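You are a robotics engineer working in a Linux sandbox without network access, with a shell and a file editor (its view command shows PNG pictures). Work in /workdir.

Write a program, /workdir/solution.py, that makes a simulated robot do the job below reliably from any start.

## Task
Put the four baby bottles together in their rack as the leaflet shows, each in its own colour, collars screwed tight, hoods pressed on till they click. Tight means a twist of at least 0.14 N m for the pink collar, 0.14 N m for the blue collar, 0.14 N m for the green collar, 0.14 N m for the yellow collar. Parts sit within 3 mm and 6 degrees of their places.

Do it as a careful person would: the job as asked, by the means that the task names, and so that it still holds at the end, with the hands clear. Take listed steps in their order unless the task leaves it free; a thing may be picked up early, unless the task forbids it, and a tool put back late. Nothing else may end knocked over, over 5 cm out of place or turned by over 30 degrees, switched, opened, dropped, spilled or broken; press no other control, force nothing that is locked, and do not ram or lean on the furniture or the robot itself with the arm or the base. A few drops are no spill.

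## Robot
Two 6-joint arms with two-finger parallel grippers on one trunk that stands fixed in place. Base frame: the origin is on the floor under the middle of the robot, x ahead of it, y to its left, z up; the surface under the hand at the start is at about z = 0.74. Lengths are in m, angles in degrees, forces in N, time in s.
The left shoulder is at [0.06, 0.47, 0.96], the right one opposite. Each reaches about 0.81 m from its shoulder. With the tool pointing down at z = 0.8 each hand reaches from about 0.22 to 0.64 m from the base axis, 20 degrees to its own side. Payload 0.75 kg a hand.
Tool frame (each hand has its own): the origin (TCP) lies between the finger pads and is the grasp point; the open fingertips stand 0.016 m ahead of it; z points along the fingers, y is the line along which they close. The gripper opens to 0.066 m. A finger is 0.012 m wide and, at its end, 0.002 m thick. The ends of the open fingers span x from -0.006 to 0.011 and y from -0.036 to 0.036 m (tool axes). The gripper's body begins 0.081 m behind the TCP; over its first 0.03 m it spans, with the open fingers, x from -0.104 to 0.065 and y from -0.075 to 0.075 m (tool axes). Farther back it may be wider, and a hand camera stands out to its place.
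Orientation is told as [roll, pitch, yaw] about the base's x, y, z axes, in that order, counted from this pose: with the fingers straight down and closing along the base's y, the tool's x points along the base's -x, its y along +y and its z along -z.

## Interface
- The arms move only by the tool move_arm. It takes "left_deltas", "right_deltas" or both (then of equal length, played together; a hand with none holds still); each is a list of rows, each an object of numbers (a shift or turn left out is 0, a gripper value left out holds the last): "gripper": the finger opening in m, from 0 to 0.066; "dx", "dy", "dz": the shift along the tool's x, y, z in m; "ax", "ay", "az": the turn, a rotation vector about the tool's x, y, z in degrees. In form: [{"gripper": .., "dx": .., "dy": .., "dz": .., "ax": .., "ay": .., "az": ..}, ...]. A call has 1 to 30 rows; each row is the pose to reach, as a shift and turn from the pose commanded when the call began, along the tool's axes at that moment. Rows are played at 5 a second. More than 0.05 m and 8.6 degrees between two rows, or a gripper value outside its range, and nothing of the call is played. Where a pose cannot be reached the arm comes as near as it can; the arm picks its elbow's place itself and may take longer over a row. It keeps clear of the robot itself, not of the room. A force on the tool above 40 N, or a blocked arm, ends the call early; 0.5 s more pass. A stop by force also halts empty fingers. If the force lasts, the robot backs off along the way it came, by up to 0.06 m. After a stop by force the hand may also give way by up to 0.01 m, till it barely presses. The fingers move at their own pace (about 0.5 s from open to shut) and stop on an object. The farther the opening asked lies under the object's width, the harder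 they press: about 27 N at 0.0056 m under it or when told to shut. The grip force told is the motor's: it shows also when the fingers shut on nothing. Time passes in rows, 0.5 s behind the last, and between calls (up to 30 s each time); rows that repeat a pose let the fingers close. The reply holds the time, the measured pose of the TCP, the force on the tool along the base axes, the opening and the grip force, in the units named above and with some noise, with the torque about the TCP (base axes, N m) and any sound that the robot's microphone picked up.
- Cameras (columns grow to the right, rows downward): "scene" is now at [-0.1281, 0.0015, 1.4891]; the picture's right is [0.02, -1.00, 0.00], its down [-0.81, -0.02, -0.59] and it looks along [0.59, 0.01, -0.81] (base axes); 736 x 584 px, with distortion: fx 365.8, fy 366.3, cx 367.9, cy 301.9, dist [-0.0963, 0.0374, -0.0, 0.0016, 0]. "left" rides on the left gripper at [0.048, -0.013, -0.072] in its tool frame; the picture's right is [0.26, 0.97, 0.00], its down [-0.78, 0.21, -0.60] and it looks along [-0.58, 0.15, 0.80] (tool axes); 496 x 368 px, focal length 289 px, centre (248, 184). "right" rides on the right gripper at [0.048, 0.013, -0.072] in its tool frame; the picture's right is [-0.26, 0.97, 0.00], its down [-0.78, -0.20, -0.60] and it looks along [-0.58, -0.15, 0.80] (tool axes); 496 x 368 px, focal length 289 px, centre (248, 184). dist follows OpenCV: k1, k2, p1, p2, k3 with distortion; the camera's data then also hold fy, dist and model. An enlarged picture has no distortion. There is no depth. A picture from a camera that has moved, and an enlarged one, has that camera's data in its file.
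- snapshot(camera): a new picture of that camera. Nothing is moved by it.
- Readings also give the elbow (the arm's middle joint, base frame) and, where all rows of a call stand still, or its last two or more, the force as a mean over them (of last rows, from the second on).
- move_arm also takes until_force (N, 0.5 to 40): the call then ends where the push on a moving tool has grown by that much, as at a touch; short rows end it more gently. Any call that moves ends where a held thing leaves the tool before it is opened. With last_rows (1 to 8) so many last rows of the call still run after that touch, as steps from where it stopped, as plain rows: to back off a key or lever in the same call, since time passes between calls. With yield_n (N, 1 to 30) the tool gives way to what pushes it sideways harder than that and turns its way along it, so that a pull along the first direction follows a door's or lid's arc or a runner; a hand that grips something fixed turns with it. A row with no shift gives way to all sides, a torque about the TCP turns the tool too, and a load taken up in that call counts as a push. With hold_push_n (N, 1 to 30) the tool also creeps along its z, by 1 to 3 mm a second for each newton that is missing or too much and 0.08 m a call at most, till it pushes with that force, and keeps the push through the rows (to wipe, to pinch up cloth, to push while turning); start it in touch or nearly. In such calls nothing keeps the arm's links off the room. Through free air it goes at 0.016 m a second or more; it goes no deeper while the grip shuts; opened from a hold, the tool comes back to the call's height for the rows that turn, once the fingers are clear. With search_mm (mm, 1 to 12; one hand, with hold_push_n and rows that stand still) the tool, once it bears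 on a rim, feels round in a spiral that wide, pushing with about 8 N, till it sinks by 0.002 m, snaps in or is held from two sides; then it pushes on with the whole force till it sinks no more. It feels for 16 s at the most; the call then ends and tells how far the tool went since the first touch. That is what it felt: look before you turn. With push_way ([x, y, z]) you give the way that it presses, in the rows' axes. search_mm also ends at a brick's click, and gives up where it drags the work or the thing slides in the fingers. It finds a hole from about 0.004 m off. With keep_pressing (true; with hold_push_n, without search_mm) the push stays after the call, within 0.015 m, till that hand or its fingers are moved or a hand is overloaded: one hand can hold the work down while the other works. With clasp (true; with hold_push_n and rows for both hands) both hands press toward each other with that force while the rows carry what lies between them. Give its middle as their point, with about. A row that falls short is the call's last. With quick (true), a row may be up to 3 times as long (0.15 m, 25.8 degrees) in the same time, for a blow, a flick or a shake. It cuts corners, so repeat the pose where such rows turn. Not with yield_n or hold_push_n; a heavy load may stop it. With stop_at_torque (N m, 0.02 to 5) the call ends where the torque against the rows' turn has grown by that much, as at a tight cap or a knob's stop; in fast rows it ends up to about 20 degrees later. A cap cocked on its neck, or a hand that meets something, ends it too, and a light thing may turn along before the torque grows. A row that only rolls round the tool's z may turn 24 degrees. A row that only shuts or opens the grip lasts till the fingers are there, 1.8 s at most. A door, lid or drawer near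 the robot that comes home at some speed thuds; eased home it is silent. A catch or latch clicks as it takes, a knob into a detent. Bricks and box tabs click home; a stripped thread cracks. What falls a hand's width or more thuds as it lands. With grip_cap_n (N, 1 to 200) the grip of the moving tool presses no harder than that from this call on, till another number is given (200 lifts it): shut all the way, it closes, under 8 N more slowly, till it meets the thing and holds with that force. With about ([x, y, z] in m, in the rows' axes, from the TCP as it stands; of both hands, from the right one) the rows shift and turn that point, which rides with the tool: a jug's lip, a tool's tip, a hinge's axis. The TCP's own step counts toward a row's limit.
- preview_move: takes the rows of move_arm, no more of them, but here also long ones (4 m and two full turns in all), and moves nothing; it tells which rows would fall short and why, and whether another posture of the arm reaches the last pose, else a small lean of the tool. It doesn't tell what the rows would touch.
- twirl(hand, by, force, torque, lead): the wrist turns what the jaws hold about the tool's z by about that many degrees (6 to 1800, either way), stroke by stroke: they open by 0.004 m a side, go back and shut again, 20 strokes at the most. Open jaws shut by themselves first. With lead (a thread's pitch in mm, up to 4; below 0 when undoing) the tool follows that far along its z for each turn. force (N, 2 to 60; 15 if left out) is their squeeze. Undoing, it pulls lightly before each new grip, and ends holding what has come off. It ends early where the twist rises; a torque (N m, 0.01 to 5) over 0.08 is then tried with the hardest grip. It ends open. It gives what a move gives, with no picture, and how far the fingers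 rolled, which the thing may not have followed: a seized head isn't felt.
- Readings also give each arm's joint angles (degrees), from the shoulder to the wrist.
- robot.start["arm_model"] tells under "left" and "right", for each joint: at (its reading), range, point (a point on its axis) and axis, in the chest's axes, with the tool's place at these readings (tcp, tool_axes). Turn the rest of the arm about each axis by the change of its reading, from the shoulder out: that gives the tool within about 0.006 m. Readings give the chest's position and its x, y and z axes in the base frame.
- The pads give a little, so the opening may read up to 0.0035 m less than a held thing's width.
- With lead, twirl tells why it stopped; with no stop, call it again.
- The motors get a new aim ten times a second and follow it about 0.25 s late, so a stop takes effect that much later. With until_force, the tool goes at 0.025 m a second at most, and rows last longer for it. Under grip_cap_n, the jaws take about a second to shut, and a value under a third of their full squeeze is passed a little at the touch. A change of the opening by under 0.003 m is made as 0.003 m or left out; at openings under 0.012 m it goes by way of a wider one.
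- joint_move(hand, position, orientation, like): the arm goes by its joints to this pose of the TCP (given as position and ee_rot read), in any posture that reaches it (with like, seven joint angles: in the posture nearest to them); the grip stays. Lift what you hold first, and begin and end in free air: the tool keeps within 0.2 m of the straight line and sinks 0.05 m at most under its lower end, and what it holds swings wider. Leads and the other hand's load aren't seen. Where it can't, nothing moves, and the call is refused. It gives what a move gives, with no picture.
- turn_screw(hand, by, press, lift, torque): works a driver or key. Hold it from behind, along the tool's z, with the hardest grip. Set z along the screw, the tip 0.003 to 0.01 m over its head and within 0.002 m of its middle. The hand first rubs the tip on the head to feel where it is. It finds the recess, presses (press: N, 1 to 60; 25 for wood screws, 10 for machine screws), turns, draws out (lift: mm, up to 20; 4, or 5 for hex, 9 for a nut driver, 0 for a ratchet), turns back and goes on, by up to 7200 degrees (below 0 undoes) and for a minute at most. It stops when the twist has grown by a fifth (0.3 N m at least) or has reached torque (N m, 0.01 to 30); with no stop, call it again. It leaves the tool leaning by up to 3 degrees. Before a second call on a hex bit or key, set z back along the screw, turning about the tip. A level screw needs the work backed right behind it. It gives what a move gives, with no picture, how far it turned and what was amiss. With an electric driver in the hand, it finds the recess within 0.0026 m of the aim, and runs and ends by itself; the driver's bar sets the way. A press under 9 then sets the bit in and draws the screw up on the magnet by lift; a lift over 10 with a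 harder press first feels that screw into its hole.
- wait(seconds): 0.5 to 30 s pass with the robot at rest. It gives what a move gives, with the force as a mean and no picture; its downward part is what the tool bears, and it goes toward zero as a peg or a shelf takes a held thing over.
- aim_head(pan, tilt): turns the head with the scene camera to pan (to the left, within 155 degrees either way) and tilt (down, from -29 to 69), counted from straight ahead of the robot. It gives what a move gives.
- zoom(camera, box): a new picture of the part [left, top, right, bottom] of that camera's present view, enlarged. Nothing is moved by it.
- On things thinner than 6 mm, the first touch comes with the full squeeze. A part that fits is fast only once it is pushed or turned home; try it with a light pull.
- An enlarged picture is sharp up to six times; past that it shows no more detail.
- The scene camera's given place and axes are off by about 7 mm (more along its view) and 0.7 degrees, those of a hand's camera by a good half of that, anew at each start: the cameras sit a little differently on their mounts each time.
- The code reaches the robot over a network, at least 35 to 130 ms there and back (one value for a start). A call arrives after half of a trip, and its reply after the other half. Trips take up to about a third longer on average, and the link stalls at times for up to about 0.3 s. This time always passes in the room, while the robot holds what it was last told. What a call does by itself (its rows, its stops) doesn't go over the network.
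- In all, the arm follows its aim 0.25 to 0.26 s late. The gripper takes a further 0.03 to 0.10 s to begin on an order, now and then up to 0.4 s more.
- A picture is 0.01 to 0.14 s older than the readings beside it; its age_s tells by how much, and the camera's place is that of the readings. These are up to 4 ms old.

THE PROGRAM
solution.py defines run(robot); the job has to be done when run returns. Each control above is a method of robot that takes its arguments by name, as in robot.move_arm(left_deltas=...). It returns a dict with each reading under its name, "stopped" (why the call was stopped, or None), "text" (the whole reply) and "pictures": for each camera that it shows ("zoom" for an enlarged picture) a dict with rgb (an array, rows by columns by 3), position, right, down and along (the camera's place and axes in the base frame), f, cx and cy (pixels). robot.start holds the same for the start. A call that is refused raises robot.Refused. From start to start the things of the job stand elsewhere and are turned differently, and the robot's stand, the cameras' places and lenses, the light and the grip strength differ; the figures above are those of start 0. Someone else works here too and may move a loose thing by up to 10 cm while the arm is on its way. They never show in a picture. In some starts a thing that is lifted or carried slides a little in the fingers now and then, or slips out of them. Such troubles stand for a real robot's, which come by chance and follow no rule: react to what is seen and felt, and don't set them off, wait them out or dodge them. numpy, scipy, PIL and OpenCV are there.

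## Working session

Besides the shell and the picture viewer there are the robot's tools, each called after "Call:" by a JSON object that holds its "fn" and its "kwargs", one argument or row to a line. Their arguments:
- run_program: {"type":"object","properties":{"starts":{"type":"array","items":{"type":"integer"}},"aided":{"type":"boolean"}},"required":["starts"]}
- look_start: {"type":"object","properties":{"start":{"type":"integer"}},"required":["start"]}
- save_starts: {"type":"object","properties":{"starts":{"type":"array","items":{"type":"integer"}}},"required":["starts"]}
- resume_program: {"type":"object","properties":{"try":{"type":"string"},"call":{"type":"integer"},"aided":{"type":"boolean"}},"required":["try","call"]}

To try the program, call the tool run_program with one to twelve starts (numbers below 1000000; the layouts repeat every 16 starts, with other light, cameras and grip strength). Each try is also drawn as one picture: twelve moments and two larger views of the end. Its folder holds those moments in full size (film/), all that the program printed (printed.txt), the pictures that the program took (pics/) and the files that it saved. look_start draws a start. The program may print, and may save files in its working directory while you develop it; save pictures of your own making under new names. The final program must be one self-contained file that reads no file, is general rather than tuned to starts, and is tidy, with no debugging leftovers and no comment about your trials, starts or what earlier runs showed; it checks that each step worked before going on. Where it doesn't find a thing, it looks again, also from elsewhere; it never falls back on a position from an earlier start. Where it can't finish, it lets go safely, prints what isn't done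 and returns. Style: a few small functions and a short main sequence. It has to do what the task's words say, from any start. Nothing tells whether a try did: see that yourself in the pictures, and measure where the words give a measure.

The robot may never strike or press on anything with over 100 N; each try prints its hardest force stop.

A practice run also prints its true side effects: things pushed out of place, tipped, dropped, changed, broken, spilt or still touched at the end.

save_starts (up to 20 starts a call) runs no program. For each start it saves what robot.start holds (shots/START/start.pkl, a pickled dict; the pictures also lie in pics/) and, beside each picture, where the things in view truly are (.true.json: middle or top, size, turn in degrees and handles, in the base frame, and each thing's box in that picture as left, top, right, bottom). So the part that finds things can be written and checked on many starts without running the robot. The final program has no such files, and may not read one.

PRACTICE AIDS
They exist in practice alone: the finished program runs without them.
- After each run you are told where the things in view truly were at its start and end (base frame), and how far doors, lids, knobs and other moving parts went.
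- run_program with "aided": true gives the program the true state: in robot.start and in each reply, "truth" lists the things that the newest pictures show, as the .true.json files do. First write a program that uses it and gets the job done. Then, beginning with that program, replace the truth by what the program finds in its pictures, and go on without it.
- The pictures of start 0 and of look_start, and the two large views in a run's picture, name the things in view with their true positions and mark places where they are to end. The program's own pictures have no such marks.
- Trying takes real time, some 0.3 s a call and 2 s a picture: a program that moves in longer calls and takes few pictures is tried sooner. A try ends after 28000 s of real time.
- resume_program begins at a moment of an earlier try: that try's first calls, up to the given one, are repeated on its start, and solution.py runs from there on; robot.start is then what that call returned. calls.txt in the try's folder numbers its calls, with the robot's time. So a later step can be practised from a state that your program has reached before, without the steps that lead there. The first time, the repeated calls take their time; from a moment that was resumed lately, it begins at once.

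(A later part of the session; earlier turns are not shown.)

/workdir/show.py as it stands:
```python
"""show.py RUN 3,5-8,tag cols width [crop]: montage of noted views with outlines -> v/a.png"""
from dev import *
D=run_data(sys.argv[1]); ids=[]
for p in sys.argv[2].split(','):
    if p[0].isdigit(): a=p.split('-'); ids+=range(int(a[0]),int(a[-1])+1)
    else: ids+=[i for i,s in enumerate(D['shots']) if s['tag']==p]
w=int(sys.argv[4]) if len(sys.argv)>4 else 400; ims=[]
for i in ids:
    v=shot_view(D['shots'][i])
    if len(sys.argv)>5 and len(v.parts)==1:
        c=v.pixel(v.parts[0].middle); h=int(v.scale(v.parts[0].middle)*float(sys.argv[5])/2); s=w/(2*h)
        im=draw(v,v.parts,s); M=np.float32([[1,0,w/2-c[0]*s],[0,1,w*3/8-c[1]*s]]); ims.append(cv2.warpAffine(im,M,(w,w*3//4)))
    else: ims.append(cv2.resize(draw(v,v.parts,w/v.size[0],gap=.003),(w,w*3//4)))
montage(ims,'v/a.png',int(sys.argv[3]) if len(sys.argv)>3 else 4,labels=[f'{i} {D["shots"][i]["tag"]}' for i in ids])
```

View /workdir/runs/019_start5/film.png

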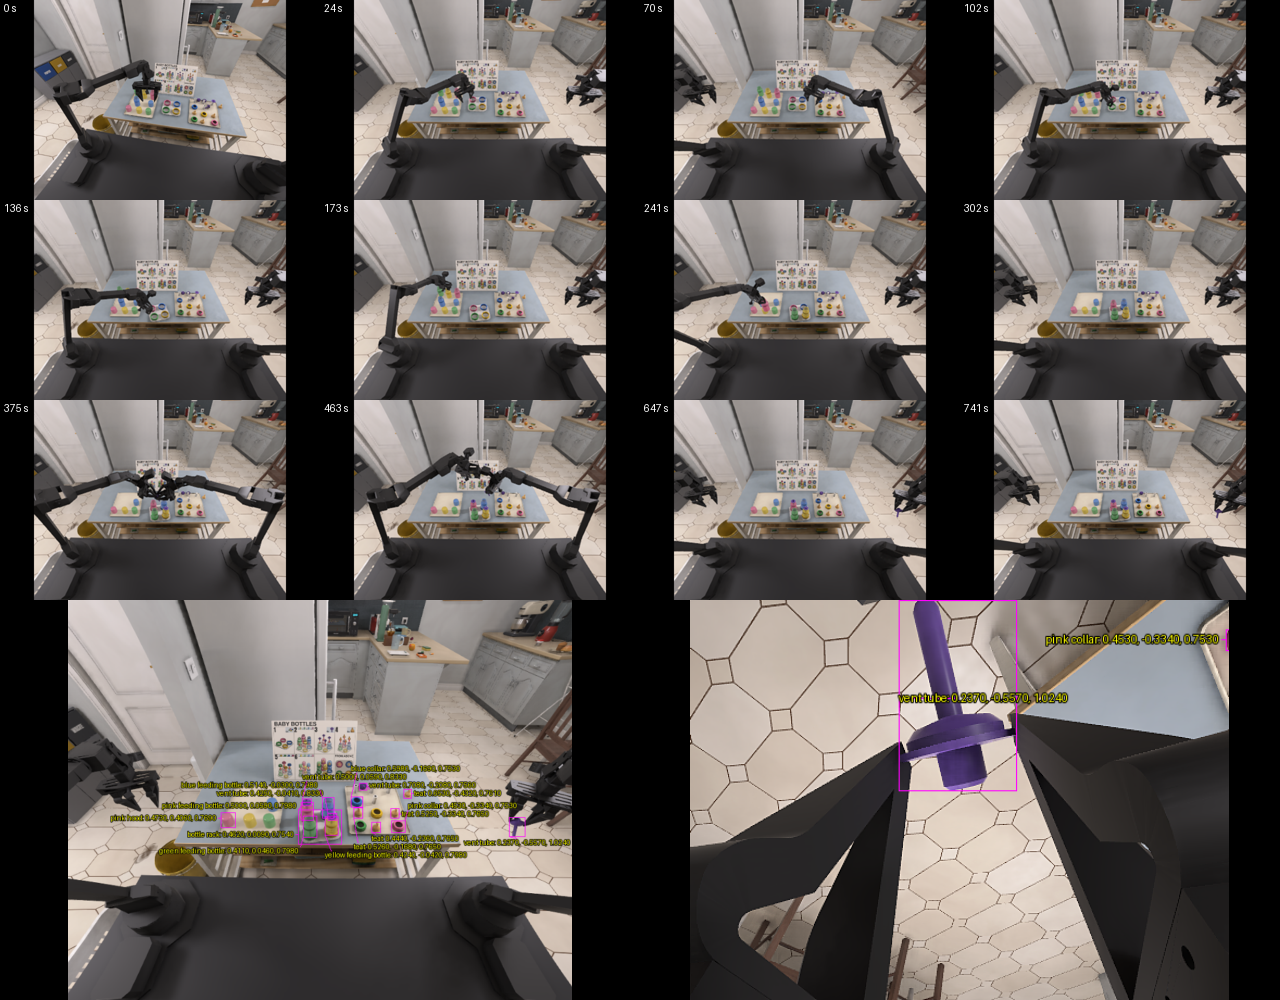

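```bash
cd /workdir && sed -n 18,135p runs/019_start10/log.txt | cut -c1-210
```

```text
64s c36 #13 cal  5 
70s c38 #14 cal  8 
70s c38  adjust  [12, 8, 10, 11, 6, 8, 6, 12, 7, 6, 9, 8, 7, 5, 8] [0.5 1.4 3.9] [-1.5 -5.5 -1.0 0.9 1.0 -0.2] [0.565 -0.004 -0.023 0.237 0.186 0.113 0.144 -0.161] 
75s c40 #15 cal  5 
79s c42 #16 cal  4 
83s c44 #17 cal  11 
87s c46 #18 cal  3 
87s c46  adjust  [12, 8, 10, 11, 6, 8, 6, 12, 7, 6, 9, 8, 7, 5, 8, 5, 4, 11, 3] [0.5 1.6 4.2] [5.6 -5.1 0.8 1.0 0.5 -0.1] [0.212 0.107 0.132 -0.185 0.042 -0.186 -0.203 0.279] 
92s c56 #21 survey  20 of 20 1 
== rack t=92 call 56 cpu 24
92s c56  rack  [0.487 -0.039 0.749] -11.08 [0.408 -0.028 0.749] 0.3228 
102s c58 #22 locate pink ring ['r', 'r', 'r', 'r'] [1.4 2.3 -0.0 0.1] 0.88 [-0.148 -0.049 -0.286] 
105s c62 #23 last pink ring 0.74 [-0.521 -0.930 0.165] 0.021 
109s c66  at  [0.302 -1.287 0.133] [0.5 0.5 3.3] 
114s c68  drawn  right 10 [3.2 -1.2 -0.2] [6.2 5.3 -4.8] 0.0055 0.0053 
121s c78 #26 survey  20 of 20 1 
121s c78  rack  [0.413 -0.040 0.749] -7.18 [0.408 -0.028 0.749] 0.3228 
== bottle t=121 call 78 cpu 29
128s c80 #27 examine blue bottle (0 0.744 0.67 0.83) [-3.0 -0.7 0.7]  | T d=[3.7 1.0 -0.3] tilt 0
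128s c80  plan blue bottle left 0.6 10 0.0376 blue 
131s c83 #28 last blue bottle 0.79 [1.5 -0.6 1.5] 0.052  | T d=[5.3 0.4 1.2] tilt 0
133s c85  at  [-0.059 0.090 -0.668] [1.1 -0.9 1.3] 
136s c88 #29 hold blue bottle 0.62 [0.348 -0.560 0.241] 0.66 [0.450 -0.833 0.350] [-0.633 -0.547 0.000] 0.038  | T d=[4.5 0.1 1.3] tilt 1
140s c90 #30 hold blue bottle 0.55 [1.2 -0.3 -2.3] 0.58 [1.0 -0.4 -2.9] [-0.073 0.867 0.000] 0.038  | T d=[5.4 -1.0 -1.3] tilt 0
140s c90 #31 locate blue ring ['r', 'r'] [0.333 0.192 -0.067 -0.049] 0.79 [0.005 -0.012 -0.070] 
145s c95  above  [-1.3 1.1 24.8] 
148s c98 #32 down blue bottle [-0.376 0.421 -0.685] [2.4 -1.9 9.1]  | T d=[6.1 -0.5 -0.8] tilt 0
152s c103 #33 seat blue bottle 0.88 0.98 [-1.1 1.3 1.8] 0  | T d=[4.4 1.5 1.7] tilt 0
== bottle t=152 call 103 cpu 31
156s c105 #34 examine yellow bottle (0 0.744 0.13 0.10) [18.2 -11.7 1.4] 
Trouble: the yellow bottle is not where it was.
162s c112 #37 survey  19 of 19 1 
== bottle t=162 call 112 cpu 34
168s c114 #38 examine yellow bottle (0 0.745 0.85 1.00) [-2.4 -0.6 2.4]  | T d=[5.0 0.4 1.4] tilt 0
168s c114  plan yellow bottle left 1.3 20 0.0376 yellow 
170s c117 #39 last yellow bottle 0.85 [0.121 -0.126 -0.190] 0.0517  | T d=[5.1 0.3 1.2] tilt 0
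172s c118  at  [0.400 0.455 0.320] [1.6 -0.1 2.4] 
176s c121 #40 hold yellow bottle 0.76 [0.175 -0.230 0.201] 0.8 [3.2 -0.4 0.5] [-0.2 -3.2 -0.0] 0.0372  | T d=[4.2 0.5 1.3] tilt 0
178s c123 #41 hold yellow bottle 0.81 [-0.754 0.033 0.083] 0.81 [-0.936 0.032 0.051] [0.194 0.524 -0.000] 0.0372  | T d=[4.4 0.9 1.9] tilt 0
178s c123 #42 locate yellow ring ['r', 'b', 'r', 'r', 'r'] [0.9 -1.5 -2.8 -0.2] 0.83 [0.142 -0.031 0.152] 
185s c128  above  [0.9 -1.2 27.4] 
188s c131 #43 down yellow bottle [6.2 -7.8 23.3] [-7.2 6.8 24.2]  | T d=[6.5 -0.0 0.5] tilt 1
192s c132  rocked yellow bottle [5.6 -7.0 23.4] [5.3 -4.9 12.9] 
195s c133  rocked yellow bottle [5.2 -6.5 23.0] [5.6 -4.9 13.4] 
Trouble: the yellow bottle does not go down.
208s c143 #46 survey  19 of 19 1 
== bottle t=208 call 143 cpu 38
215s c145 #47 examine yellow bottle (0 0.745 0.87 1.00) [-1.9 -0.2 2.4]  | T d=[5.1 1.1 1.4] tilt 0
215s c145  plan yellow bottle left 1.3 20 0.0376 yellow 
217s c148 #48 last yellow bottle 0.79 [0.249 -0.164 0.069] 0.052  | T d=[5.4 0.9 1.4] tilt 0
219s c149  at  [0.355 0.658 -0.663] [1.6 -0.9 1.9] 
222s c152 #49 hold yellow bottle 0.86 [0.304 -0.157 0.232] 0.88 [0.694 -0.121 0.336] [-0.079 -0.908 0.000] 0.0372  | T d=[4.9 1.4 1.5] tilt 0
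225s c154 #50 hold yellow bottle 0.83 [-0.593 0.001 0.138] 0.8 [-0.838 0.012 0.006] [0.142 0.683 0.000] 0.0372  | T d=[4.4 0.7 1.3] tilt 0
225s c154 #51 locate yellow ring ['r', 'b', 'r', 'r', 'r'] [-0.5 0.8 -1.9 0.0] 0.79 [0.162 -0.076 0.228] 
232s c159  above  [1.5 0.1 26.8] 
235s c162 #52 down yellow bottle [1.6 -1.9 4.6] [2.5 -2.6 15.6]  | T d=[6.4 -0.6 1.7] tilt 2
239s c163  rocked yellow bottle [1.4 -1.7 4.5] [7.5 -7.0 0.6] 
242s c164  rocked yellow bottle [1.3 -2.2 4.6] [6.8 -7.6 3.3] 
247s c169 #53 seat yellow bottle 0.74 0.84 [0.5 1.4 1.5] 0.1  | T d=[5.7 0.4 -0.4] tilt 0
== bottle t=247 call 169 cpu 40
249s c171 #54 examine pink bottle (0 0.744 0.76 1.00) [-4.6 -1.0 1.1]  | T d=[6.3 0.1 0.1] tilt 0
249s c171  plan pink bottle left 2.3 30 0.0376 pink 
252s c174 #55 last pink bottle 0.85 [-0.5 0.6 1.9] 0.052  | T d=[5.8 0.7 2.0] tilt 0
257s c180  at  [-1.6 -0.2 -1.4] [9.9 -6.8 -2.3] 
261s c183 #56 hold pink bottle 0.84 [-0.359 0.030 0.634] 0.86 [0.651 0.445 0.683] [0.430 -1.272 0.000] 0.0385  | T d=[5.3 1.7 1.4] tilt 1
265s c185 #57 hold pink bottle 0.68 [-0.503 -0.173 -0.473] 0.66 [-1.4 -0.4 -0.5] [-0.1 1.3 0.0] 0.0385  | T d=[5.0 -0.0 0.1] tilt 0
265s c185 #58 locate pink ring ['r', 'r'] [2.4 -4.2 -5.4 -0.1] 0.73 [0.085 0.010 -0.378] 
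273s c190  above  [0.5 0.2 26.9] 
276s c193 #59 down pink bottle [7.2 -11.5 25.2] [-0.8 0.1 32.2]  | T d=[7.6 -2.9 -1.3] tilt 2
279s c194  rocked pink bottle [5.4 -9.5 24.6] [3.5 -6.0 14.5] 
282s c195  rocked pink bottle [4.8 -8.6 24.2] [3.7 -4.8 14.5] 
Trouble: the pink bottle does not go down.
288s c200 #62 survey  17 of 17 1 
== bottle t=288 call 200 cpu 44
294s c202 #63 hold pink bottle 0.73 [2.2 -0.2 2.4] 0.71 [3.4 -0.1 2.7] [-0.3 -2.0 -0.0] 0.0385  | T d=[5.3 0.0 0.4] tilt 2
294s c202 #64 locate pink ring ['r', 'b', 'r'] [-0.1 -0.8 -6.4 0.2] 0.76 [0.042 0.075 -0.492] 
302s c207  above  [0.6 -1.3 27.3] 
305s c210 #65 down pink bottle [6.0 -10.2 27.7] [0.3 -0.2 30.5]  | T d=[7.5 -3.0 1.2] tilt 0
308s c211  rocked pink bottle [5.7 -10.0 27.6] [4.0 -4.3 17.2] 
311s c212  rocked pink bottle [6.2 -10.6 27.6] [3.2 -5.2 17.5] 
Trouble: the pink bottle does not go down.
326s c222 #68 survey  18 of 18 1 
== bottle t=326 call 222 cpu 51
337s c224 #69 examine green bottle (0 0.744 0.82 0.99) [-3.1 -3.6 0.7]  | T d=[6.6 -0.4 -0.3] tilt 0
337s c224  plan green bottle left 5 40 0.0376 green 
340s c227 #70 last green bottle 0.92 [-1.8 1.0 1.6] 0.0515  | T d=[4.8 0.6 1.3] tilt 0
342s c229  at  [-0.465 0.069 -0.197] [1.1 -0.4 3.1] 
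345s c232 #71 hold green bottle 0.83 [-0.008 0.174 -0.205] 0.84 [-0.057 0.437 -0.224] [0.365 0.287 0.000] 0.038  | T d=[4.9 0.6 1.4] tilt 1
348s c234 #72 hold green bottle 0.74 [1.283 0.508 -0.429] 0.75 [6.2 1.3 -0.8] [0.8 -4.6 0.0] 0.038  | T d=[6.1 -0.3 0.0] tilt 0
348s c234 #73 locate  lost 
Trouble: the rack is not where it was.
352s c238 #76 survey  17 of 17 1 
== bottle t=352 call 238 cpu 58
Trouble: the green bottle cannot be brought to its place.
371s c247 #79 survey  18 of 18 1 
== bottle t=371 call 247 cpu 65
382s c249 #80 examine green bottle (0 0.746 0.89 0.99) [0.1 -1.3 2.5]  | T d=[7.4 1.3 1.5] tilt 0
382s c249  plan green bottle left 9.3 45 0.0376 green 
385s c252 #81 last green bottle 0.95 [-2.4 -0.0 -0.2] 0.052  | T d=[5.0 1.3 1.3] tilt 0
389s c256  at  [0.576 0.372 0.332] [5.3 -1.3 -3.8] 
392s c259 #82 hold green bottle 0.92 [1.024 0.134 0.338] 0.89 [-0.219 0.303 0.506] [0.3 1.4 -0.0] 0.038  | T d=[5.3 1.0 0.7] tilt 0
397s c261 #83 hold green bottle 0.8 [0.468 0.305 -0.134] 0.83 [2.0 0.6 -0.3] [0.2 -1.7 0.0] 0.038  | T d=[5.7 -0.4 1.1] tilt 0
397s c261 #84 locate  lost 
Trouble: the rack is not where it was.
402s c265 #87 survey  17 of 17 1 
== bottle t=402 call 265 cpu 72
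413s c267 #88 hold green bottle 0.78 [0.387 0.047 0.004] 0.87 [1.6 0.4 -0.1] [0.4 -1.5 0.0] 0.038  | T d=[6.2 0.1 1.5] tilt 1
413s c267 #89 locate  lost 
Trouble: the rack is not where it was.
427s c276 #92 survey  18 of 18 1 
== vent t=427 call 276 cpu 79
438s c278 #93 examine vent (0 0.751 0.79 1.00) (0 0.751 0.79 1.00) (0 0.750 0.75 0.69) (76 0.751 0.45 0.71) [1.4 -0.5 -2.7]  | T d=[8.0 -2.1 -2.7] tilt 0
438s c278  plan vent right 2.4 30 0.0144 blue 
440s c281 #94 last vent 0.94 [-0.796 -0.515 0.213] 0.028  | T d=[7.2 -2.6 -2.5] tilt 0
442s c282  at  [0.1 0.4 -1.4] [1.6 0.6 2.9] 
445s c285 #95 hold vent 0.83 [0.472 -0.368 -0.241] 0.84 [2.8 -0.8 -0.3] [-0.4 -2.4 0.0] 0.0135  | T d=[6.9 -2.2 -2.7] tilt 1
449s c287 #96 hold vent 0.9 [0.103 -0.447 0.109] 0.91 [0.221 -0.566 0.176] [-0.619 -0.438 0.000] 0.0135  | T d=[7.8 1.0 -0.2] tilt 0
449s c287 #97 locate blue bottle ['r', 'b'] [9.2 -8.3 -0.5 0.0] 0.6 [0.367 -0.221 0.151]  | T d=[6.9 1.1 -0.4] tilt 0
```

View /workdir/runs/019_start10/film.png

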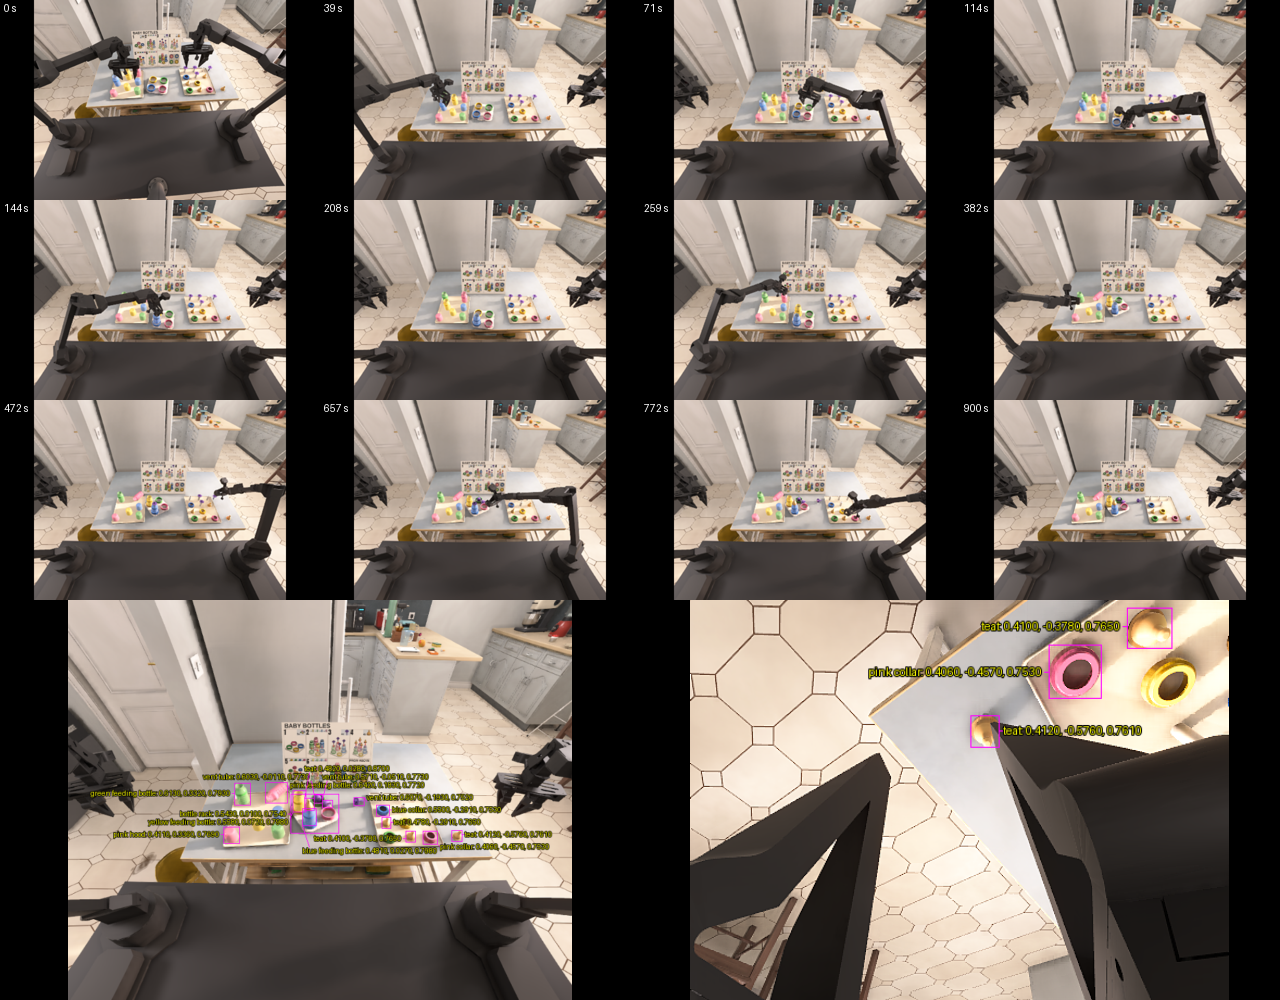

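```bash
cd /workdir && sed -n '22,112p' runs/019_start12/log.txt | cut -c1-200
```

```text
79s c42 #16 cal  8 
83s c44 #17 cal  10 
88s c46 #18 cal  6 
88s c46  adjust  [14, 10, 8, 7, 5, 9, 6, 10, 9, 6, 7, 11, 6, 4, 7, 5, 8, 10, 6] [0.5 1.7 6.1] [2.1 -0.3 -12.4 0.0 -0.4 -0.3] [0.241 0.256 -0.082 -0.078 -0.049 -0.119 -0.163 0.143] 
93s c56 #21 survey  20 of 20 3 
== rack t=93 call 56 cpu 25
93s c56  rack  [0.608 0.049 0.749] 15.39 [0.453 0.000 0.749] 0.3681 
103s c58 #22 locate green ring ['r', 'r', 'r'] [0.295 0.329 0.711 0.625] 0.93 [-0.102 -0.056 -0.569] 
107s c62 #23 last green ring 1 [-0.696 0.242 -0.016] 0.0207 
112s c67  at  [0.275 -0.528 -0.828] [-1.8 1.8 -1.9] 
118s c69  drawn  left 20 [1.7 2.9 -2.7] [7.1 -5.8 0.6] 0.0042 0.004 
126s c79 #26 survey  19 of 20 3 
126s c79  rack  [0.452 0.003 0.749] -0.446 [0.453 0.000 0.749] 0.3681 
== bottle t=126 call 79 cpu 30
133s c81 #27 examine green bottle (0 0.746 0.83 1.00) [-8.2 -3.6 2.9]  | T d=[-1.5 2.3 1.9] tilt 0
133s c81  plan green bottle left 0.7 10 0.0376 green 
136s c84 #28 last green bottle 0.89 [0.076 0.086 0.575] 0.052  | T d=[-1.4 2.4 2.5] tilt 0
139s c87  at  [1.090 0.528 0.530] [3.9 -0.4 -2.1] 
142s c90 #29 hold green bottle 0.82 [0.236 -0.208 -0.067] 0.82 [0.237 -0.253 -0.095] [-0.343 0.060 0.000] 0.0382  | T d=[-1.0 2.0 2.3] tilt 1
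147s c92 #30 hold green bottle 0.77 [-0.709 0.378 0.850] 0.58 [0.4 2.1 0.3] [1.7 -0.6 0.0] 0.0382  | T d=[-0.5 1.8 2.4] tilt 1
147s c92 #31 locate green ring ['r', 'r'] [1.9 1.9 -0.5 1.2] 0.96 [-0.101 -0.092 -0.046] 
153s c97  above  [1.1 -0.6 26.3] 
156s c100 #32 down green bottle [-0.3 -0.3 2.3] [-5.9 6.6 3.6]  | T d=[0.7 1.8 1.8] tilt 1
160s c105 #33 seat green bottle 0.65 0.75 [-2.3 -0.4 0.7] 0  | T d=[-0.3 2.5 0.3] tilt 0
== bottle t=160 call 105 cpu 32
164s c107 #34 examine yellow bottle (0 0.746 0.80 1.00) [-2.2 -0.6 3.4]  | T d=[-0.6 2.5 2.4] tilt 0
164s c107  plan yellow bottle left 1.1 20 0.0376 yellow 
166s c110 #35 last yellow bottle 0.98 [-0.515 0.261 0.067] 0.052  | T d=[-1.1 2.7 2.5] tilt 0
169s c113  at  [0.708 -0.285 0.202] [-6.4 1.4 -1.7] 
173s c116 #36 hold yellow bottle 0.8 [0.335 -0.126 0.475] 0.8 [0.600 -0.092 0.543] [-0.130 -0.620 0.000] 0.0382  | T d=[-0.8 2.4 2.0] tilt 0
176s c118 #37 hold yellow bottle 0.8 [-0.456 -0.123 0.125] 0.82 [-0.423 -0.088 0.127] [0.118 -0.007 -0.000] 0.0382  | T d=[-0.0 2.2 1.3] tilt 0
176s c118 #38 locate yellow ring ['r', 'b', 'r'] [0.6 -6.3 -8.4 -0.5] 0.59 [0.016 0.014 -0.299] 
184s c123  above  [0.2 -0.0 27.8] 
187s c126 #39 down yellow bottle [5.7 -9.5 26.6] [-0.2 0.5 29.4]  | T d=[4.8 -2.6 -2.9] tilt 3
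190s c127  rocked yellow bottle [5.0 -8.9 26.5] [1.7 -1.2 18.7] 
193s c128  rocked yellow bottle [4.0 -7.7 25.7] [2.5 -4.4 19.7] 
Trouble: the yellow bottle does not go down.
200s c133 #42 survey  18 of 18 3 
== bottle t=200 call 133 cpu 36
207s c135 #43 hold yellow bottle 0.75 [1.7 -0.7 3.2] 0.91 [4.4 -0.8 4.1] [-0.6 -4.6 -0.0] 0.0387  | T d=[0.0 1.5 0.6] tilt 4
207s c135 #44 locate yellow ring ['r', 'b', 'r'] [-0.2 0.9 -6.7 0.2] 0.6 [0.087 0.120 -0.446] 
214s c140  above  [0.3 -0.4 25.3] 
217s c143 #45 down yellow bottle [7.0 -11.6 19.5] [13.1 -21.0 23.9]  | T d=[13.1 -19.6 -8.3] tilt 39
221s c144  rocked yellow bottle [5.4 -8.6 20.6] [10.2 -16.2 13.2] 
224s c145  rocked yellow bottle [5.2 -8.6 20.6] [11.3 -14.7 12.2] 
Trouble: the yellow bottle does not go down.
239s c155 #48 survey  19 of 19 3 
== bottle t=239 call 155 cpu 44
250s c157 #49 examine pink bottle (0 0.746 0.78 1.00) [-1.9 0.7 3.3]  | T d=[-0.2 2.2 2.3] tilt 0
250s c157  plan pink bottle left 1.3 20 0.0376 pink 
253s c160 #50 last pink bottle 0.87 [0.017 -0.297 -0.169] 0.0516  | T d=[-0.1 1.9 2.1] tilt 0
258s c165  at  [0.2 -0.3 1.8] [12.6 -6.4 -1.0] 
   ! move_arm [] stopped in row 5 (left hand): the held thing left the tool; the commanded pose is now the measured one
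Trouble: the pink bottle slipped out.
268s c174 #53 survey  19 of 19 2 
== bottle t=268 call 174 cpu 51
279s c176 #54 examine pink bottle (0 0.745 0.81 1.00) [-1.5 0.1 2.5]  | T d=[0.3 2.1 1.5] tilt 0
279s c176  plan pink bottle left 1.2 20 0.0376 pink 
282s c179 #55 last pink bottle 0.88 [-0.395 0.338 0.548] 0.052  | T d=[-0.0 2.4 2.0] tilt 0
286s c183  at  [0.075 0.276 -1.028] [-5.0 1.8 1.2] 
289s c186 #56 hold pink bottle 0.76 [0.622 0.114 -0.001] 0.77 [0.725 0.105 -0.022] [-0.132 -0.117 -0.000] 0.0384  | T d=[-0.3 1.7 1.7] tilt 0
293s c188 #57 hold pink bottle 0.74 [-0.764 0.139 0.021] 0.72 [-1.053 0.131 -0.067] [0.186 0.702 -0.000] 0.0384  | T d=[-0.382 1.168 1.122] tilt 0
293s c188 #58 locate pink ring ['r', 'b', 'r', 'r'] [-0.9 2.8 -2.0 -0.5] 0.89 [0.137 -0.136 0.371] 
300s c193  above  [1.5 -0.8 27.8] 
303s c196 #59 down pink bottle [0.6 -0.3 3.3] [-0.2 1.1 11.4]  | T d=[1.6 1.5 1.3] tilt 1
308s c201 #60 seat pink bottle 0.83 0.93 [-0.149 0.262 1.132] 0  | T d=[1.1 2.1 -0.8] tilt 0
== bottle t=308 call 201 cpu 53
311s c203 #61 examine blue bottle (0 0.745 0.85 1.00) [-2.4 -1.4 1.8]  | T d=[0.8 2.3 0.8] tilt 0
311s c203  plan blue bottle left 3.5 35 0.0376 blue 
313s c206 #62 last blue bottle 0.9 [-0.670 -0.204 0.911] 0.052  | T d=[0.2 2.1 1.7] tilt 0
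316s c208  at  [0.097 0.719 0.609] [0.2 -1.1 2.4] 
319s c211 #63 hold blue bottle 0.74 [0.275 0.063 0.207] 0.79 [4.3 0.1 0.1] [-0.0 -4.1 -0.0] 0.0378  | T d=[-0.8 1.7 1.6] tilt 0
322s c213 #64 hold blue bottle 0.77 [0.780 -0.516 -0.040] 0.73 [2.7 -0.4 0.0] [-0.3 -2.2 0.0] 0.0378  | T d=[0.604 -0.200 0.709] tilt 0
322s c213 #65 locate blue ring ['b', 'r', 'r'] [-0.4 3.5 -2.2 -0.3] 0.56 [0.022 -0.056 0.134] 
330s c218  above  [-1.1 1.5 23.0] 
333s c221 #66 down blue bottle [1.9 -2.9 2.4] [6.6 -7.9 10.5]  | T d=[3.0 0.9 0.2] tilt 0
339s c226 #67 seat blue bottle 0.74 0.84 [2.9 -4.3 0.6] 0  | T d=[3.3 -0.1 -1.6] tilt 0
== bottle t=339 call 226 cpu 54
342s c228 #68 examine yellow bottle (92 0.775 0.93 0.67) (0 0.748 0.29 0.51) (91 0.774 0.93 0.77) (175 0.841 0.43 0.56) (91 0.774 0.93 0.76) (95 0.777 0.66 0.79) [8.0 -0.4 -0.2]  | T d=[0.4 2.4 3.2] t
342s c228  plan yellow bottle left 22.2 19 0.051 None 
346s c232 #69 last yellow bottle 0.93 [0.139 0.173 -0.289] 0.0657  | T d=[0.5 2.6 3.0] tilt 90
348s c234  at  [0.062 -0.268 -0.394] [-9.6 2.7 2.4] 
351s c237 #70 hold yellow bottle 0.92 [0.655 -0.172 0.740] 0.9 [0.777 -0.173 0.743] [-0.340 -0.757 -0.000] 0.0513  | T d=[-0.2 2.3 2.8] tilt 90
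351s c237  meeting yellow bottle 1 [47.8 19.3 88.3 61.3 40.5 -80.1] [41.3 1.8 103.6 51.9 40.5 -14.3] 
356s c239 #71 hold yellow bottle 0.62 [0.354 0.356 0.150] 0.61 [0.292 0.428 0.276] [0.499 0.941 0.000] 0.0513  | T d=[0.450 -1.097 0.991] tilt 49
361s c242 #72 offered yellow bottle 0.86 [0.8 1.1 -1.6] [-1.224 -0.634 -0.854]  | T d=[0.497 0.832 0.122] tilt 49
363s c244 #73 offered yellow bottle 0.77 [0.682 1.053 -0.950] [-0.774 -0.659 -0.870]  | T d=[0.310 0.513 0.476] tilt 49
365s c247 #74 last yellow bottle 0.78 [-0.378 0.029 0.079] 0.052  | T d=[-0.069 0.543 0.555] tilt 49
371s c253  at  [2.0 -1.2 -2.5] [-0.3 1.5 2.1] 
381s c259 #75 hold yellow bottle 0.48 [0.4 3.3 -1.0] 0.84 [-0.5 6.2 -0.7] [4.1 -0.7 -0.0] 0.0389  | T d=[0.445 0.651 -0.385] tilt 53
384s c261 #76 hold yellow bottle 0.66 [0.7 -1.5 -0.2] 0.75 [1.5 -2.3 -0.1] [-1.6 -0.9 0.0] 0.0389  | T d=[1.163 -0.584 -0.005] tilt 1
```

```bash
cd /workdir && grep -n "" runs/019_start12/log.txt | sed -n '232,275p;365,420p' | cut -c1-170
```

```text
232:778s c569 #158 hold yellow collar 0.82 [0.289 -0.434 0.332] 0.88 [0.458 -0.469 0.304] [-0.166 -1.083 0.000] 0.0522 
233:782s c571 #159 hold yellow collar 0.8 [-0.089 -0.105 0.043] 0.81 [-0.045 -0.107 0.073] [-0.088 -0.330 0.000] 0.0522 
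234:782s c571 #160 locate teat ['r', 't', 'r', 't', 'r', 't'] [-0.8 -0.5 1.8 -0.1] 1 [-1.4 -0.9 -0.2]  | T d=[0.1 1.5 1.9] tilt 0
235:788s c576  above  [0.2 1.1 58.0] 
236:792s c579 #161 down yellow collar [-0.7 -0.2 -2.4] [-2.5 -4.3 6.0] 
237:796s c584 #162 seat yellow collar 0.9 1 [0.1 0.4 -2.3] 0.5 
238:== collar t=796 call 584 cpu 86
239:798s c586 #163 locate yellow collar ['r', 't', 'r', 't', 'r', 't', 'r', 'c'] [-0.150 -0.479 1.186 -0.073] 0.89 [0.374 1.163 -1.056] 
240:798s c586  strokes yellow collar right 0 240 
241:810s c594  ledge  [-0.200 0.792 0.207] 0.0442 [-2.6 -2.6 8.2] 
242:814s c597  turn  1 12 [0.703 0.919 -0.003] -0.01 [1.9 3.8 16.5] 0.0442 None 
243:816s c598  turn  9 12 [1.046 1.210 0.080] -0.05 [-5.1 -6.5 14.4] 0.0442 None 
244:819s c599  turn  17 12 [1.5 1.3 0.0] -0.04 [-5.9 -6.9 14.4] 0.0442 None 
245:821s c600  turn  25 12 [1.113 -0.480 0.069] -0.05 [0.9 -0.8 5.2] 0.0442 None 
246:823s c601  turn  33 12 [0.745 -0.821 0.246] -0.01 [8.4 9.8 9.9] 0.0442 None 
247:826s c602  turn  41 12 [0.348 -1.067 0.273] 0.01 [7.2 9.4 9.6] 0.0442 None 
248:826s c602  stroke  240 3.1 -0.01 
249:842s c612  ledge  [-1.072 0.232 0.225] 0.0442 [-4.2 -2.6 7.8] 
250:846s c615  turn  1 24 [-0.172 0.924 -0.113] -0.06 [-0.1 1.3 22.8] 0.0441 None 
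251:849s c616  turn  9 24 [0.332 0.393 0.042] -0.06 [-3.6 -2.1 21.9] 0.0441 None 
252:851s c617  turn  17 24 [1.4 0.4 -0.2] -0.06 [4.7 6.5 28.3] 0.0441 None 
253:853s c618  turn  25 24 [-0.2 -1.4 0.4] -0.02 [3.3 3.9 13.1] 0.0441 None 
254:856s c619  turn  33 24 [1.1 -1.5 0.1] -0.04 [5.4 6.2 15.1] 0.0441 None 
255:858s c620  turn  41 24 [0.4 -2.4 0.1] -0.02 [7.8 8.1 17.4] 0.0439 None 
256:858s c620  stroke  480 0.3 0.02 
257:876s c631  ledge  [-0.190 0.282 0.438] 0.0466 [-1.2 -0.6 8.3] 
258:880s c634  turn  1 24 [0.612 0.897 -0.344] 0.01 [1.2 0.8 21.1] 0.0469 None 
259:883s c635  turn  9 24 [1.9 -0.6 -0.5] -0.24 [-3.1 -4.7 23.6] 0.0473 None 
260:885s c636  turn  17 24 [1.5 -0.3 -0.6] -0.21 [-2.9 -3.3 23.3] 0.0473 None 
261:887s c637  turn  25 24 [0.5 -2.3 -0.4] -0.18 [8.4 10.6 17.6] 0.0473 None 
262:890s c638  turn  33 24 [-0.5 -1.4 -0.3] -0.19 [2.6 3.1 15.9] 0.0473 None 
263:892s c639  turn  41 24 [-1.5 -0.8 -0.5] -0.16 [2.0 -1.1 15.2] 0.0473 None 
264:892s c639  stroke  720 -0.5 0.16 
265:912s c652  ledge  [0.834 0.111 -0.267] 0.0437 [5.2 7.4 13.4] 
266:917s c655  turn  1 24 [-0.222 -1.021 -0.485] -0.21 [1.9 2.3 24.2] 0.0437 None 
267:920s c656  turn  9 24 [0.436 -1.081 -0.661] -0.21 [-1.6 -4.3 24.0] 0.0437 None 
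268:922s c657  turn  17 24 [0.012 -1.224 -0.755] -0.29 [-3.9 -5.9 22.7] 0.0437 None 
269:922s c657  stroke  840 -0.7 0.29 
270:== collar t=925 call 660 cpu 88
271:929s c662 #164 examine blue collar (0 0.742 0.90 1.00) [0.465 0.652 -1.086]  | T d=[2.8 1.2 -1.6] tilt 0
272:929s c662  plan blue collar right 1.4 20 0.0528 blue 
273:933s c666 #165 last blue collar 0.86 [-0.7 -0.4 1.6] 0.0655  | T d=[2.1 0.7 0.1] tilt 0
274:938s c671  at  [0.018 0.037 -0.097] [1.0 0.1 4.4] 
275:941s c674 #166 hold blue collar 0.78 [-0.218 -0.356 0.898] 0.89 [-0.008 -0.345 0.967] [0.1 -1.4 0.0] 0.0505  | T d=[1.6 -0.1 0.9] tilt 1
365:1319s c936  stroke  100 6.5 -0.02 
366:1334s c947  ledge  [0.1 0.7 2.6] 0.0447 [2.1 -1.5 12.7] 
367:1339s c950  turn  1 12 [-1.8 0.8 2.6] -0.01 [9.4 -9.3 10.5] 0.0447 None 
368:1342s c951  turn  9 12 [-0.9 -0.3 2.3] -0.02 [-7.7 4.9 14.8] 0.0447 None 
369:1343s c952  turn  17 12 [-0.7 -0.4 2.6] -0 [-9.3 7.4 14.8] 0.0447 None 
370:1343s c952  stroke  200 5.8 0 
371:1358s c964  ledge  [-0.2 -1.3 2.4] 0.0469 [-8.7 9.1 8.0] 
372:1362s c967  turn  1 12 [-1.3 0.6 1.8] -0.09 [8.4 -7.6 11.6] 0.0469 None 
373:1364s c968  turn  9 12 [0.2 0.5 1.5] -0.12 [-9.6 8.2 14.9] 0.0469 None 
374:1366s c969  turn  17 12 [-0.0 0.5 1.9] -0.06 [-9.8 7.9 14.4] 0.0469 None 
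375:1366s c969  stroke  300 4.1 0.06 
376:1382s c981  ledge  [0.4 1.4 2.3] 0.0466 [9.0 -10.6 15.5] 
377:1386s c984  turn  1 24 [-2.7 2.5 3.0] -0.1 [8.5 -9.0 18.3] 0.0435 None 
378:1388s c985  turn  9 24 [-1.7 0.6 2.5] 0.05 [-6.4 5.4 21.9] 0.0435 None 
379:1390s c986  turn  17 24 [-1.8 -0.2 2.4] 0.06 [-7.6 5.8 22.5] 0.0435 None 
380:1390s c986  stroke  400 3.5 -0.06 
381:1405s c998  ledge  [0.5 0.2 2.8] 0.0444 [-6.4 7.1 8.5] 
382:   ! move_arm [] stopped in row 1 (left hand): the force on the tool passed its limit at 40 N (the readings are from after the stop); the commanded pose is now the me
383:1409s c1001  turn  1 24 [-1.8 1.6 3.0] -0.04 [9.3 -9.9 14.6] 0.0442 None 
384:1412s c1002  turn  9 24 [-1.1 -1.0 2.4] 0.06 [-7.0 5.2 18.8] 0.0442 None 
385:1413s c1003  turn  17 24 [-2.0 -1.6 2.4] -0.03 [-7.7 7.0 18.5] 0.0442 None 
386:1413s c1003  stroke  500 2.3 0.03 
387:1429s c1015  ledge  [0.5 -1.4 2.6] 0.0468 [4.4 -7.4 14.6] 
388:1433s c1018  turn  1 24 [-2.2 1.9 1.8] -0.17 [6.3 -8.7 20.5] 0.0466 None 
389:1436s c1019  turn  9 24 [0.7 2.5 1.7] -0.16 [-10.9 8.5 25.0] 0.0466 None 
390:1438s c1020  turn  17 24 [1.8 2.3 1.8] -0.2 [-9.7 8.8 23.8] 0.0466 None 
391:1438s c1020  stroke  600 1.7 0.2 
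392:1451s c1029  ledge  [0.6 0.0 1.7] 0.0466 [-3.6 4.1 9.8] 
393:   ! move_arm [] stopped in row 8 (left hand): the torque grew by the amount asked; the commanded pose is now the measured one
394:1456s c1032  turn  1 24 [-1.5 2.7 3.4] -0.03 [-6.1 7.6 -2.9] 0.0465 stopped in row 8 (left hand): the torque grew by the amount asked; the commanded pose is now the m
395:1456s c1032  stroke  640 3.4 0.03 
396:1467s c1041  ledge  [1.1 0.5 1.8] 0.0468 [6.3 -4.6 11.1] 
397:   ! move_arm [] stopped in row 1 (left hand): the force on the tool passed its limit at 40 N (the readings are from after the stop); the commanded pose is now the me
398:1472s c1044  turn  1 24 [-0.6 0.6 2.6] -0.24 [11.3 -11.7 15.1] 0.0435 None 
399:1476s c1045  turn  9 24 [-0.2 -0.7 2.2] -0.1 [-5.7 4.3 18.5] 0.0435 None 
400:1477s c1046  turn  17 24 [-0.5 -1.9 1.9] -0.15 [-7.2 4.8 19.6] 0.0435 None 
401:1477s c1046  stroke  740 1.8 0.15 
402:1492s c1056  ledge  [1.0 -0.3 2.1] 0.0445 [-4.4 3.8 9.2] 
403:1497s c1059  turn  1 24 [0.6 -0.4 10.3] 0.03 [10.1 -10.8 -1.4] 0.0445 None 
404:1499s c1060  turn  9 24 [1.3 -1.4 11.9] -0.05 [-9.9 9.6 -1.9] 0.0445 None 
405:1501s c1061  turn  17 24 [1.2 -3.1 11.9] -0.06 [-12.3 9.1 -2.3] 0.0445 None 
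406:1501s c1061  stroke  840 11.9 0.06 
407:1518s c1073  ledge  [-0.1 1.0 -3.6] 0 [-2.7 2.8 1.4] 
408:1526s c1080  ledge  [-1.9 0.9 -10.1] 0 [-6.5 6.8 0.0] 
409:1535s c1089  ledge  [-1.6 2.3 -9.2] 0 [-5.3 6.3 0.8] 
410:Trouble: the fingers do not find the collar's step.
411:1544s c1097 #190 survey  4 of 4 7 
412:== collar t=1544 call 1097 cpu 102
413:1550s c1099 #191 locate pink collar ['r', 'c', 'r', 'c'] [3.0 -1.8 -0.4 -2.1] 0 [0.000 0.000 0.000] 
414:1550s c1099  strokes pink collar left 15 100 
415:1562s c1109  ledge  [-1.6 0.8 -11.3] 0 [-4.4 5.1 0.4] 
416:1570s c1118  ledge  [-1.8 2.7 -8.1] 0 [2.8 -3.2 3.2] 
417:1578s c1124  ledge  [-0.9 2.0 -10.5] 0 [2.7 -3.3 0.7] 
418:Trouble: the fingers do not find the collar's step.
419:1587s c1132 #194 survey  4 of 4 7 
420:== collar t=1587 call 1132 cpu 104
```

```bash
cd /workdir && grep -n "" runs/019_start12/log.txt | sed -n '276,364p' | grep -v "turn " | cut -c1-150; grep -n "" runs/019_start12/log.txt | sed -n '455,523p' | grep "press\|down\|rocked\|Trouble\|seat\|above" | cut -c1-150; python3 show.py 019_start12 38,44,58,65 2 600
```

```text
276:945s c676 #167 hold blue collar 0.74 [0.058 -0.262 -0.280] 0.74 [-0.023 -0.261 -0.258] [-0.059 0.546 -0.000] 0.0505  | T d=[1.8 1.3 0.4] tilt 2
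277:945s c676 #168 locate teat ['t', 't', 'r', 't'] [-0.3 -0.7 1.8 -0.0] 0.98 [0.187 -0.659 -0.252]  | T d=[-0.2 0.9 1.9] tilt 0
278:950s c681  above  [-0.2 -0.7 53.8] 
279:954s c684 #169 down blue collar [1.1 -0.3 -1.5] [6.2 5.8 12.5]  | T d=[1.8 0.7 0.3] tilt 0
280:959s c689 #170 seat blue collar 0.94 1.04 [1.1 -0.1 -2.1] 0.2  | T d=[0.977 0.819 -0.263] tilt 0
281:== collar t=959 call 689 cpu 91
282:960s c691 #171 locate blue collar ['r', 'c', 'r', 't'] [0.524 -0.605 1.231 -0.115] 0.93 [0.752 0.601 -0.677]  | T d=[1.015 0.870 0.554] tilt 0
283:960s c691  strokes blue collar right 15 80 
284:973s c701  ledge  [0.7 -1.5 1.3] 0.0441 [-7.9 -6.7 7.7] 
287:979s c705  stroke  80 5.3 0.04 
288:994s c717  ledge  [-0.984 1.009 0.135] 0.0469 [3.7 3.9 12.0] 
291:1000s c721  stroke  160 4.1 -0.05 
292:1014s c731  ledge  [1.8 -0.3 1.3] 0.0468 [-4.0 -4.9 5.5] 
295:1020s c735  stroke  240 3.8 0.03 
296:1036s c747  ledge  [0.283 -0.867 1.049] 0.0466 [-8.1 -8.0 6.6] 
299:1042s c751  stroke  320 2.7 0.02 
300:1058s c763  ledge  [0.4 -1.8 0.5] 0.0449 [-7.7 -7.2 6.8] 
303:1064s c767  stroke  400 1.2 0.01 
304:1080s c779  ledge  [0.3 -0.1 1.4] 0.0439 [-3.4 -3.1 4.3] 
307:1086s c783  stroke  480 0.4 0.03 
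308:1101s c795  ledge  [0.395 0.385 0.754] 0.0444 [-4.0 -4.7 7.7] 
311:1108s c799  stroke  560 -0 0.21 
312:== collar t=1111 call 802 cpu 92
313:1116s c804 #172 examine green collar (0 0.741 0.81 0.92) [-1.2 4.6 -2.3] 
314:1116s c804  plan green collar right 4.9 20 0.0528 green 
315:1120s c808 #173 last green collar 0.79 [-0.8 -0.9 1.5] 0.066 
316:1124s c811  at  [-0.392 -0.186 -0.261] [-3.9 -3.8 2.6] 
317:1126s c814 #174 hold green collar 0.77 [1.3 -0.5 1.0] 0.79 [1.6 -0.5 0.9] [0.155 -1.110 0.000] 0.0522 
318:1130s c816 #175 hold green collar 0.87 [-0.211 -0.183 0.152] 0.87 [-0.208 -0.190 0.155] [0.003 -0.054 -0.000] 0.0522 
319:1130s c816 #176 locate teat ['r', 't', 'r', 't'] [0.2 2.1 2.4 0.8] 0.84 [-0.326 -0.013 0.307]  | T d=[0.2 1.3 3.0] tilt 0
320:1136s c821  above  [-0.3 0.7 57.5] 
321:1140s c824 #177 down green collar [0.9 -0.3 -1.4] [-5.4 -9.0 3.7] 
322:1144s c829 #178 seat green collar 0.93 1.03 [2.2 0.2 -1.9] 0.7 
323:== collar t=1144 call 829 cpu 95
324:1153s c832 #179 locate green collar ['r', 'c', 'r', 'c', 'r', 't', 'r', 'c'] [1.196 -0.583 -0.570 -0.584] 0.83 [0.110 0.282 0.382] 
325:1153s c832  strokes green collar left 0 240 
326:1165s c839  ledge  [1.0 -0.8 2.6] 0.0444 [3.2 -2.3 13.9] 
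333:1180s c847  stroke  240 5.6 0.04 
334:1200s c860  ledge  [-0.6 -0.0 2.9] 0.0442 [0.2 -1.3 12.1] 
341:1215s c868  stroke  480 2.5 0.08 
342:1234s c880  ledge  [0.4 0.4 2.9] 0.0442 [-5.5 8.7 6.8] 
346:1244s c885  stroke  600 2 0.27 
347:== collar t=1247 call 888 cpu 97
348:1256s c891 #180 examine pink collar (0 0.737 0.93 0.97) [3.0 -1.1 -6.5]  | T d=[1.4 0.3 -3.0] tilt 0
349:1256s c891  plan pink collar right 63.3 35 0.0528 pink 
350:1261s c895 #181 last pink collar 0.86 [-0.880 -0.015 1.239] 0.066  | T d=[0.5 0.3 -1.7] tilt 0
351:1266s c900  at  [2.0 -1.5 2.2] [2.5 -2.6 9.0] 
352:1269s c903 #182 hold pink collar 0.89 [-0.153 -0.499 0.479] 0.86 [-0.183 -0.491 0.504] [0.200 -0.108 -0.000] 0.0507  | T d=[0.9 0.0 -1.7] tilt 1
353:1275s c905 #183 hold pink collar 0.93 [-0.383 -0.069 0.151] 0.92 [-0.415 -0.062 0.160] [0.222 0.035 -0.000] 0.0507  | T d=[1.4 1.2 1.7] tilt 1
354:1275s c905 #184 locate teat ['t'] [-1.9 0.3 1.8 0.1] 0.58 [-0.048 -0.038 0.081]  | T d=[0.4 0.8 2.2] tilt 0
355:1280s c910  above  [0.5 -1.2 55.8] 
356:1285s c913 #185 down pink collar [-0.022 0.666 0.154] [3.4 4.6 9.4]  | T d=[2.4 1.4 2.0] tilt 0
357:1290s c918 #186 seat pink collar 0.89 0.99 [0.849 0.794 -1.183] 0.2  | T d=[1.2 1.6 0.6] tilt 0
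358:== collar t=1290 call 918 cpu 98
359:1299s c921 #187 locate pink collar ['r', 'c', 'r', 'c', 'c'] [0.722 0.572 -0.451 0.273] 0.97 [0.419 -0.118 -0.283]  | T d=[1.3 1.4 -0.7] tilt 0
360:1299s c921  strokes pink collar left 15 100 
361:1311s c931  ledge  [-0.6 1.3 2.4] 0.0469 [-3.3 1.3 10.7] 
460:1793s c1300  above  [-0.4 1.0 47.8] 
461:1797s c1303 #216 down green hood [-1.0 1.5 0.1] [-3.0 4.8 6.5] 
462:1801s c1308 #217 seat green hood 0.88 0.98 [-2.4 1.4 1.4] 0.1 
466:1808s c1315  press  left 5 6 [1.151 -0.061 0.877] [6.0 -6.9 18.5] 1 None 
475:1834s c1335  above  [0.6 -0.3 47.9] 
476:1837s c1338 #224 down yellow hood [-0.661 0.966 -1.139] [1.5 -3.0 6.6] 
477:1842s c1343 #225 seat yellow hood 0.87 0.97 [-1.6 1.8 -0.9] 0 
480:1858s c1353  press  right 5 6 [-0.396 -0.158 0.685] [5.3 5.3 19.5] 0 None 
482:1860s c1354  press  right 5 12 [-1.213 -0.832 0.153] [1.0 -0.1 18.5] 1 None 
491:1892s c1377  above  [0.2 0.4 45.5] 
492:1895s c1380 #232 down blue hood [0.7 -0.2 6.2] [0.0 1.3 11.5]  | T d=[3.4 -0.3 3.7] tilt 0
493:1899s c1381  rocked blue hood [1.2 -0.5 6.4] [8.2 -10.2 5.3] 
494:1902s c1382  rocked blue hood [1.1 0.0 6.1] [8.3 -10.5 5.2] 
495:Trouble: the blue hood does not go down.
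500:1920s c1394  above  [-0.1 -1.0 48.6] 
501:1924s c1397 #238 down blue hood [2.9 -2.2 6.0] [5.7 -6.6 14.5]  | T d=[3.1 0.6 2.6] tilt 7
502:1927s c1398  rocked blue hood [0.8 0.2 5.3] [7.3 -8.6 3.4] 
503:1930s c1399  rocked blue hood [2.6 -2.2 5.7] [7.8 -9.6 5.5] 
504:Trouble: the blue hood does not go down.
514:1972s c1428  above  [0.5 0.5 45.7] 
515:1976s c1431 #247 down blue hood [0.768 -0.175 0.702] [3.5 -2.7 10.3]  | T d=[3.6 0.6 -1.7] tilt 1
516:1981s c1436 #248 seat blue hood 0.7 0.8 [0.736 0.511 0.396] 0  | T d=[3.7 -0.7 -2.0] tilt 0
519:1998s c1446  press  right 20 6 [-1.241 0.232 0.644] [6.2 6.6 17.4] 0 None 
521:1999s c1447  press  right 20 12 [-1.8 -0.4 0.0] [6.9 8.2 24.1] 1 None 
```

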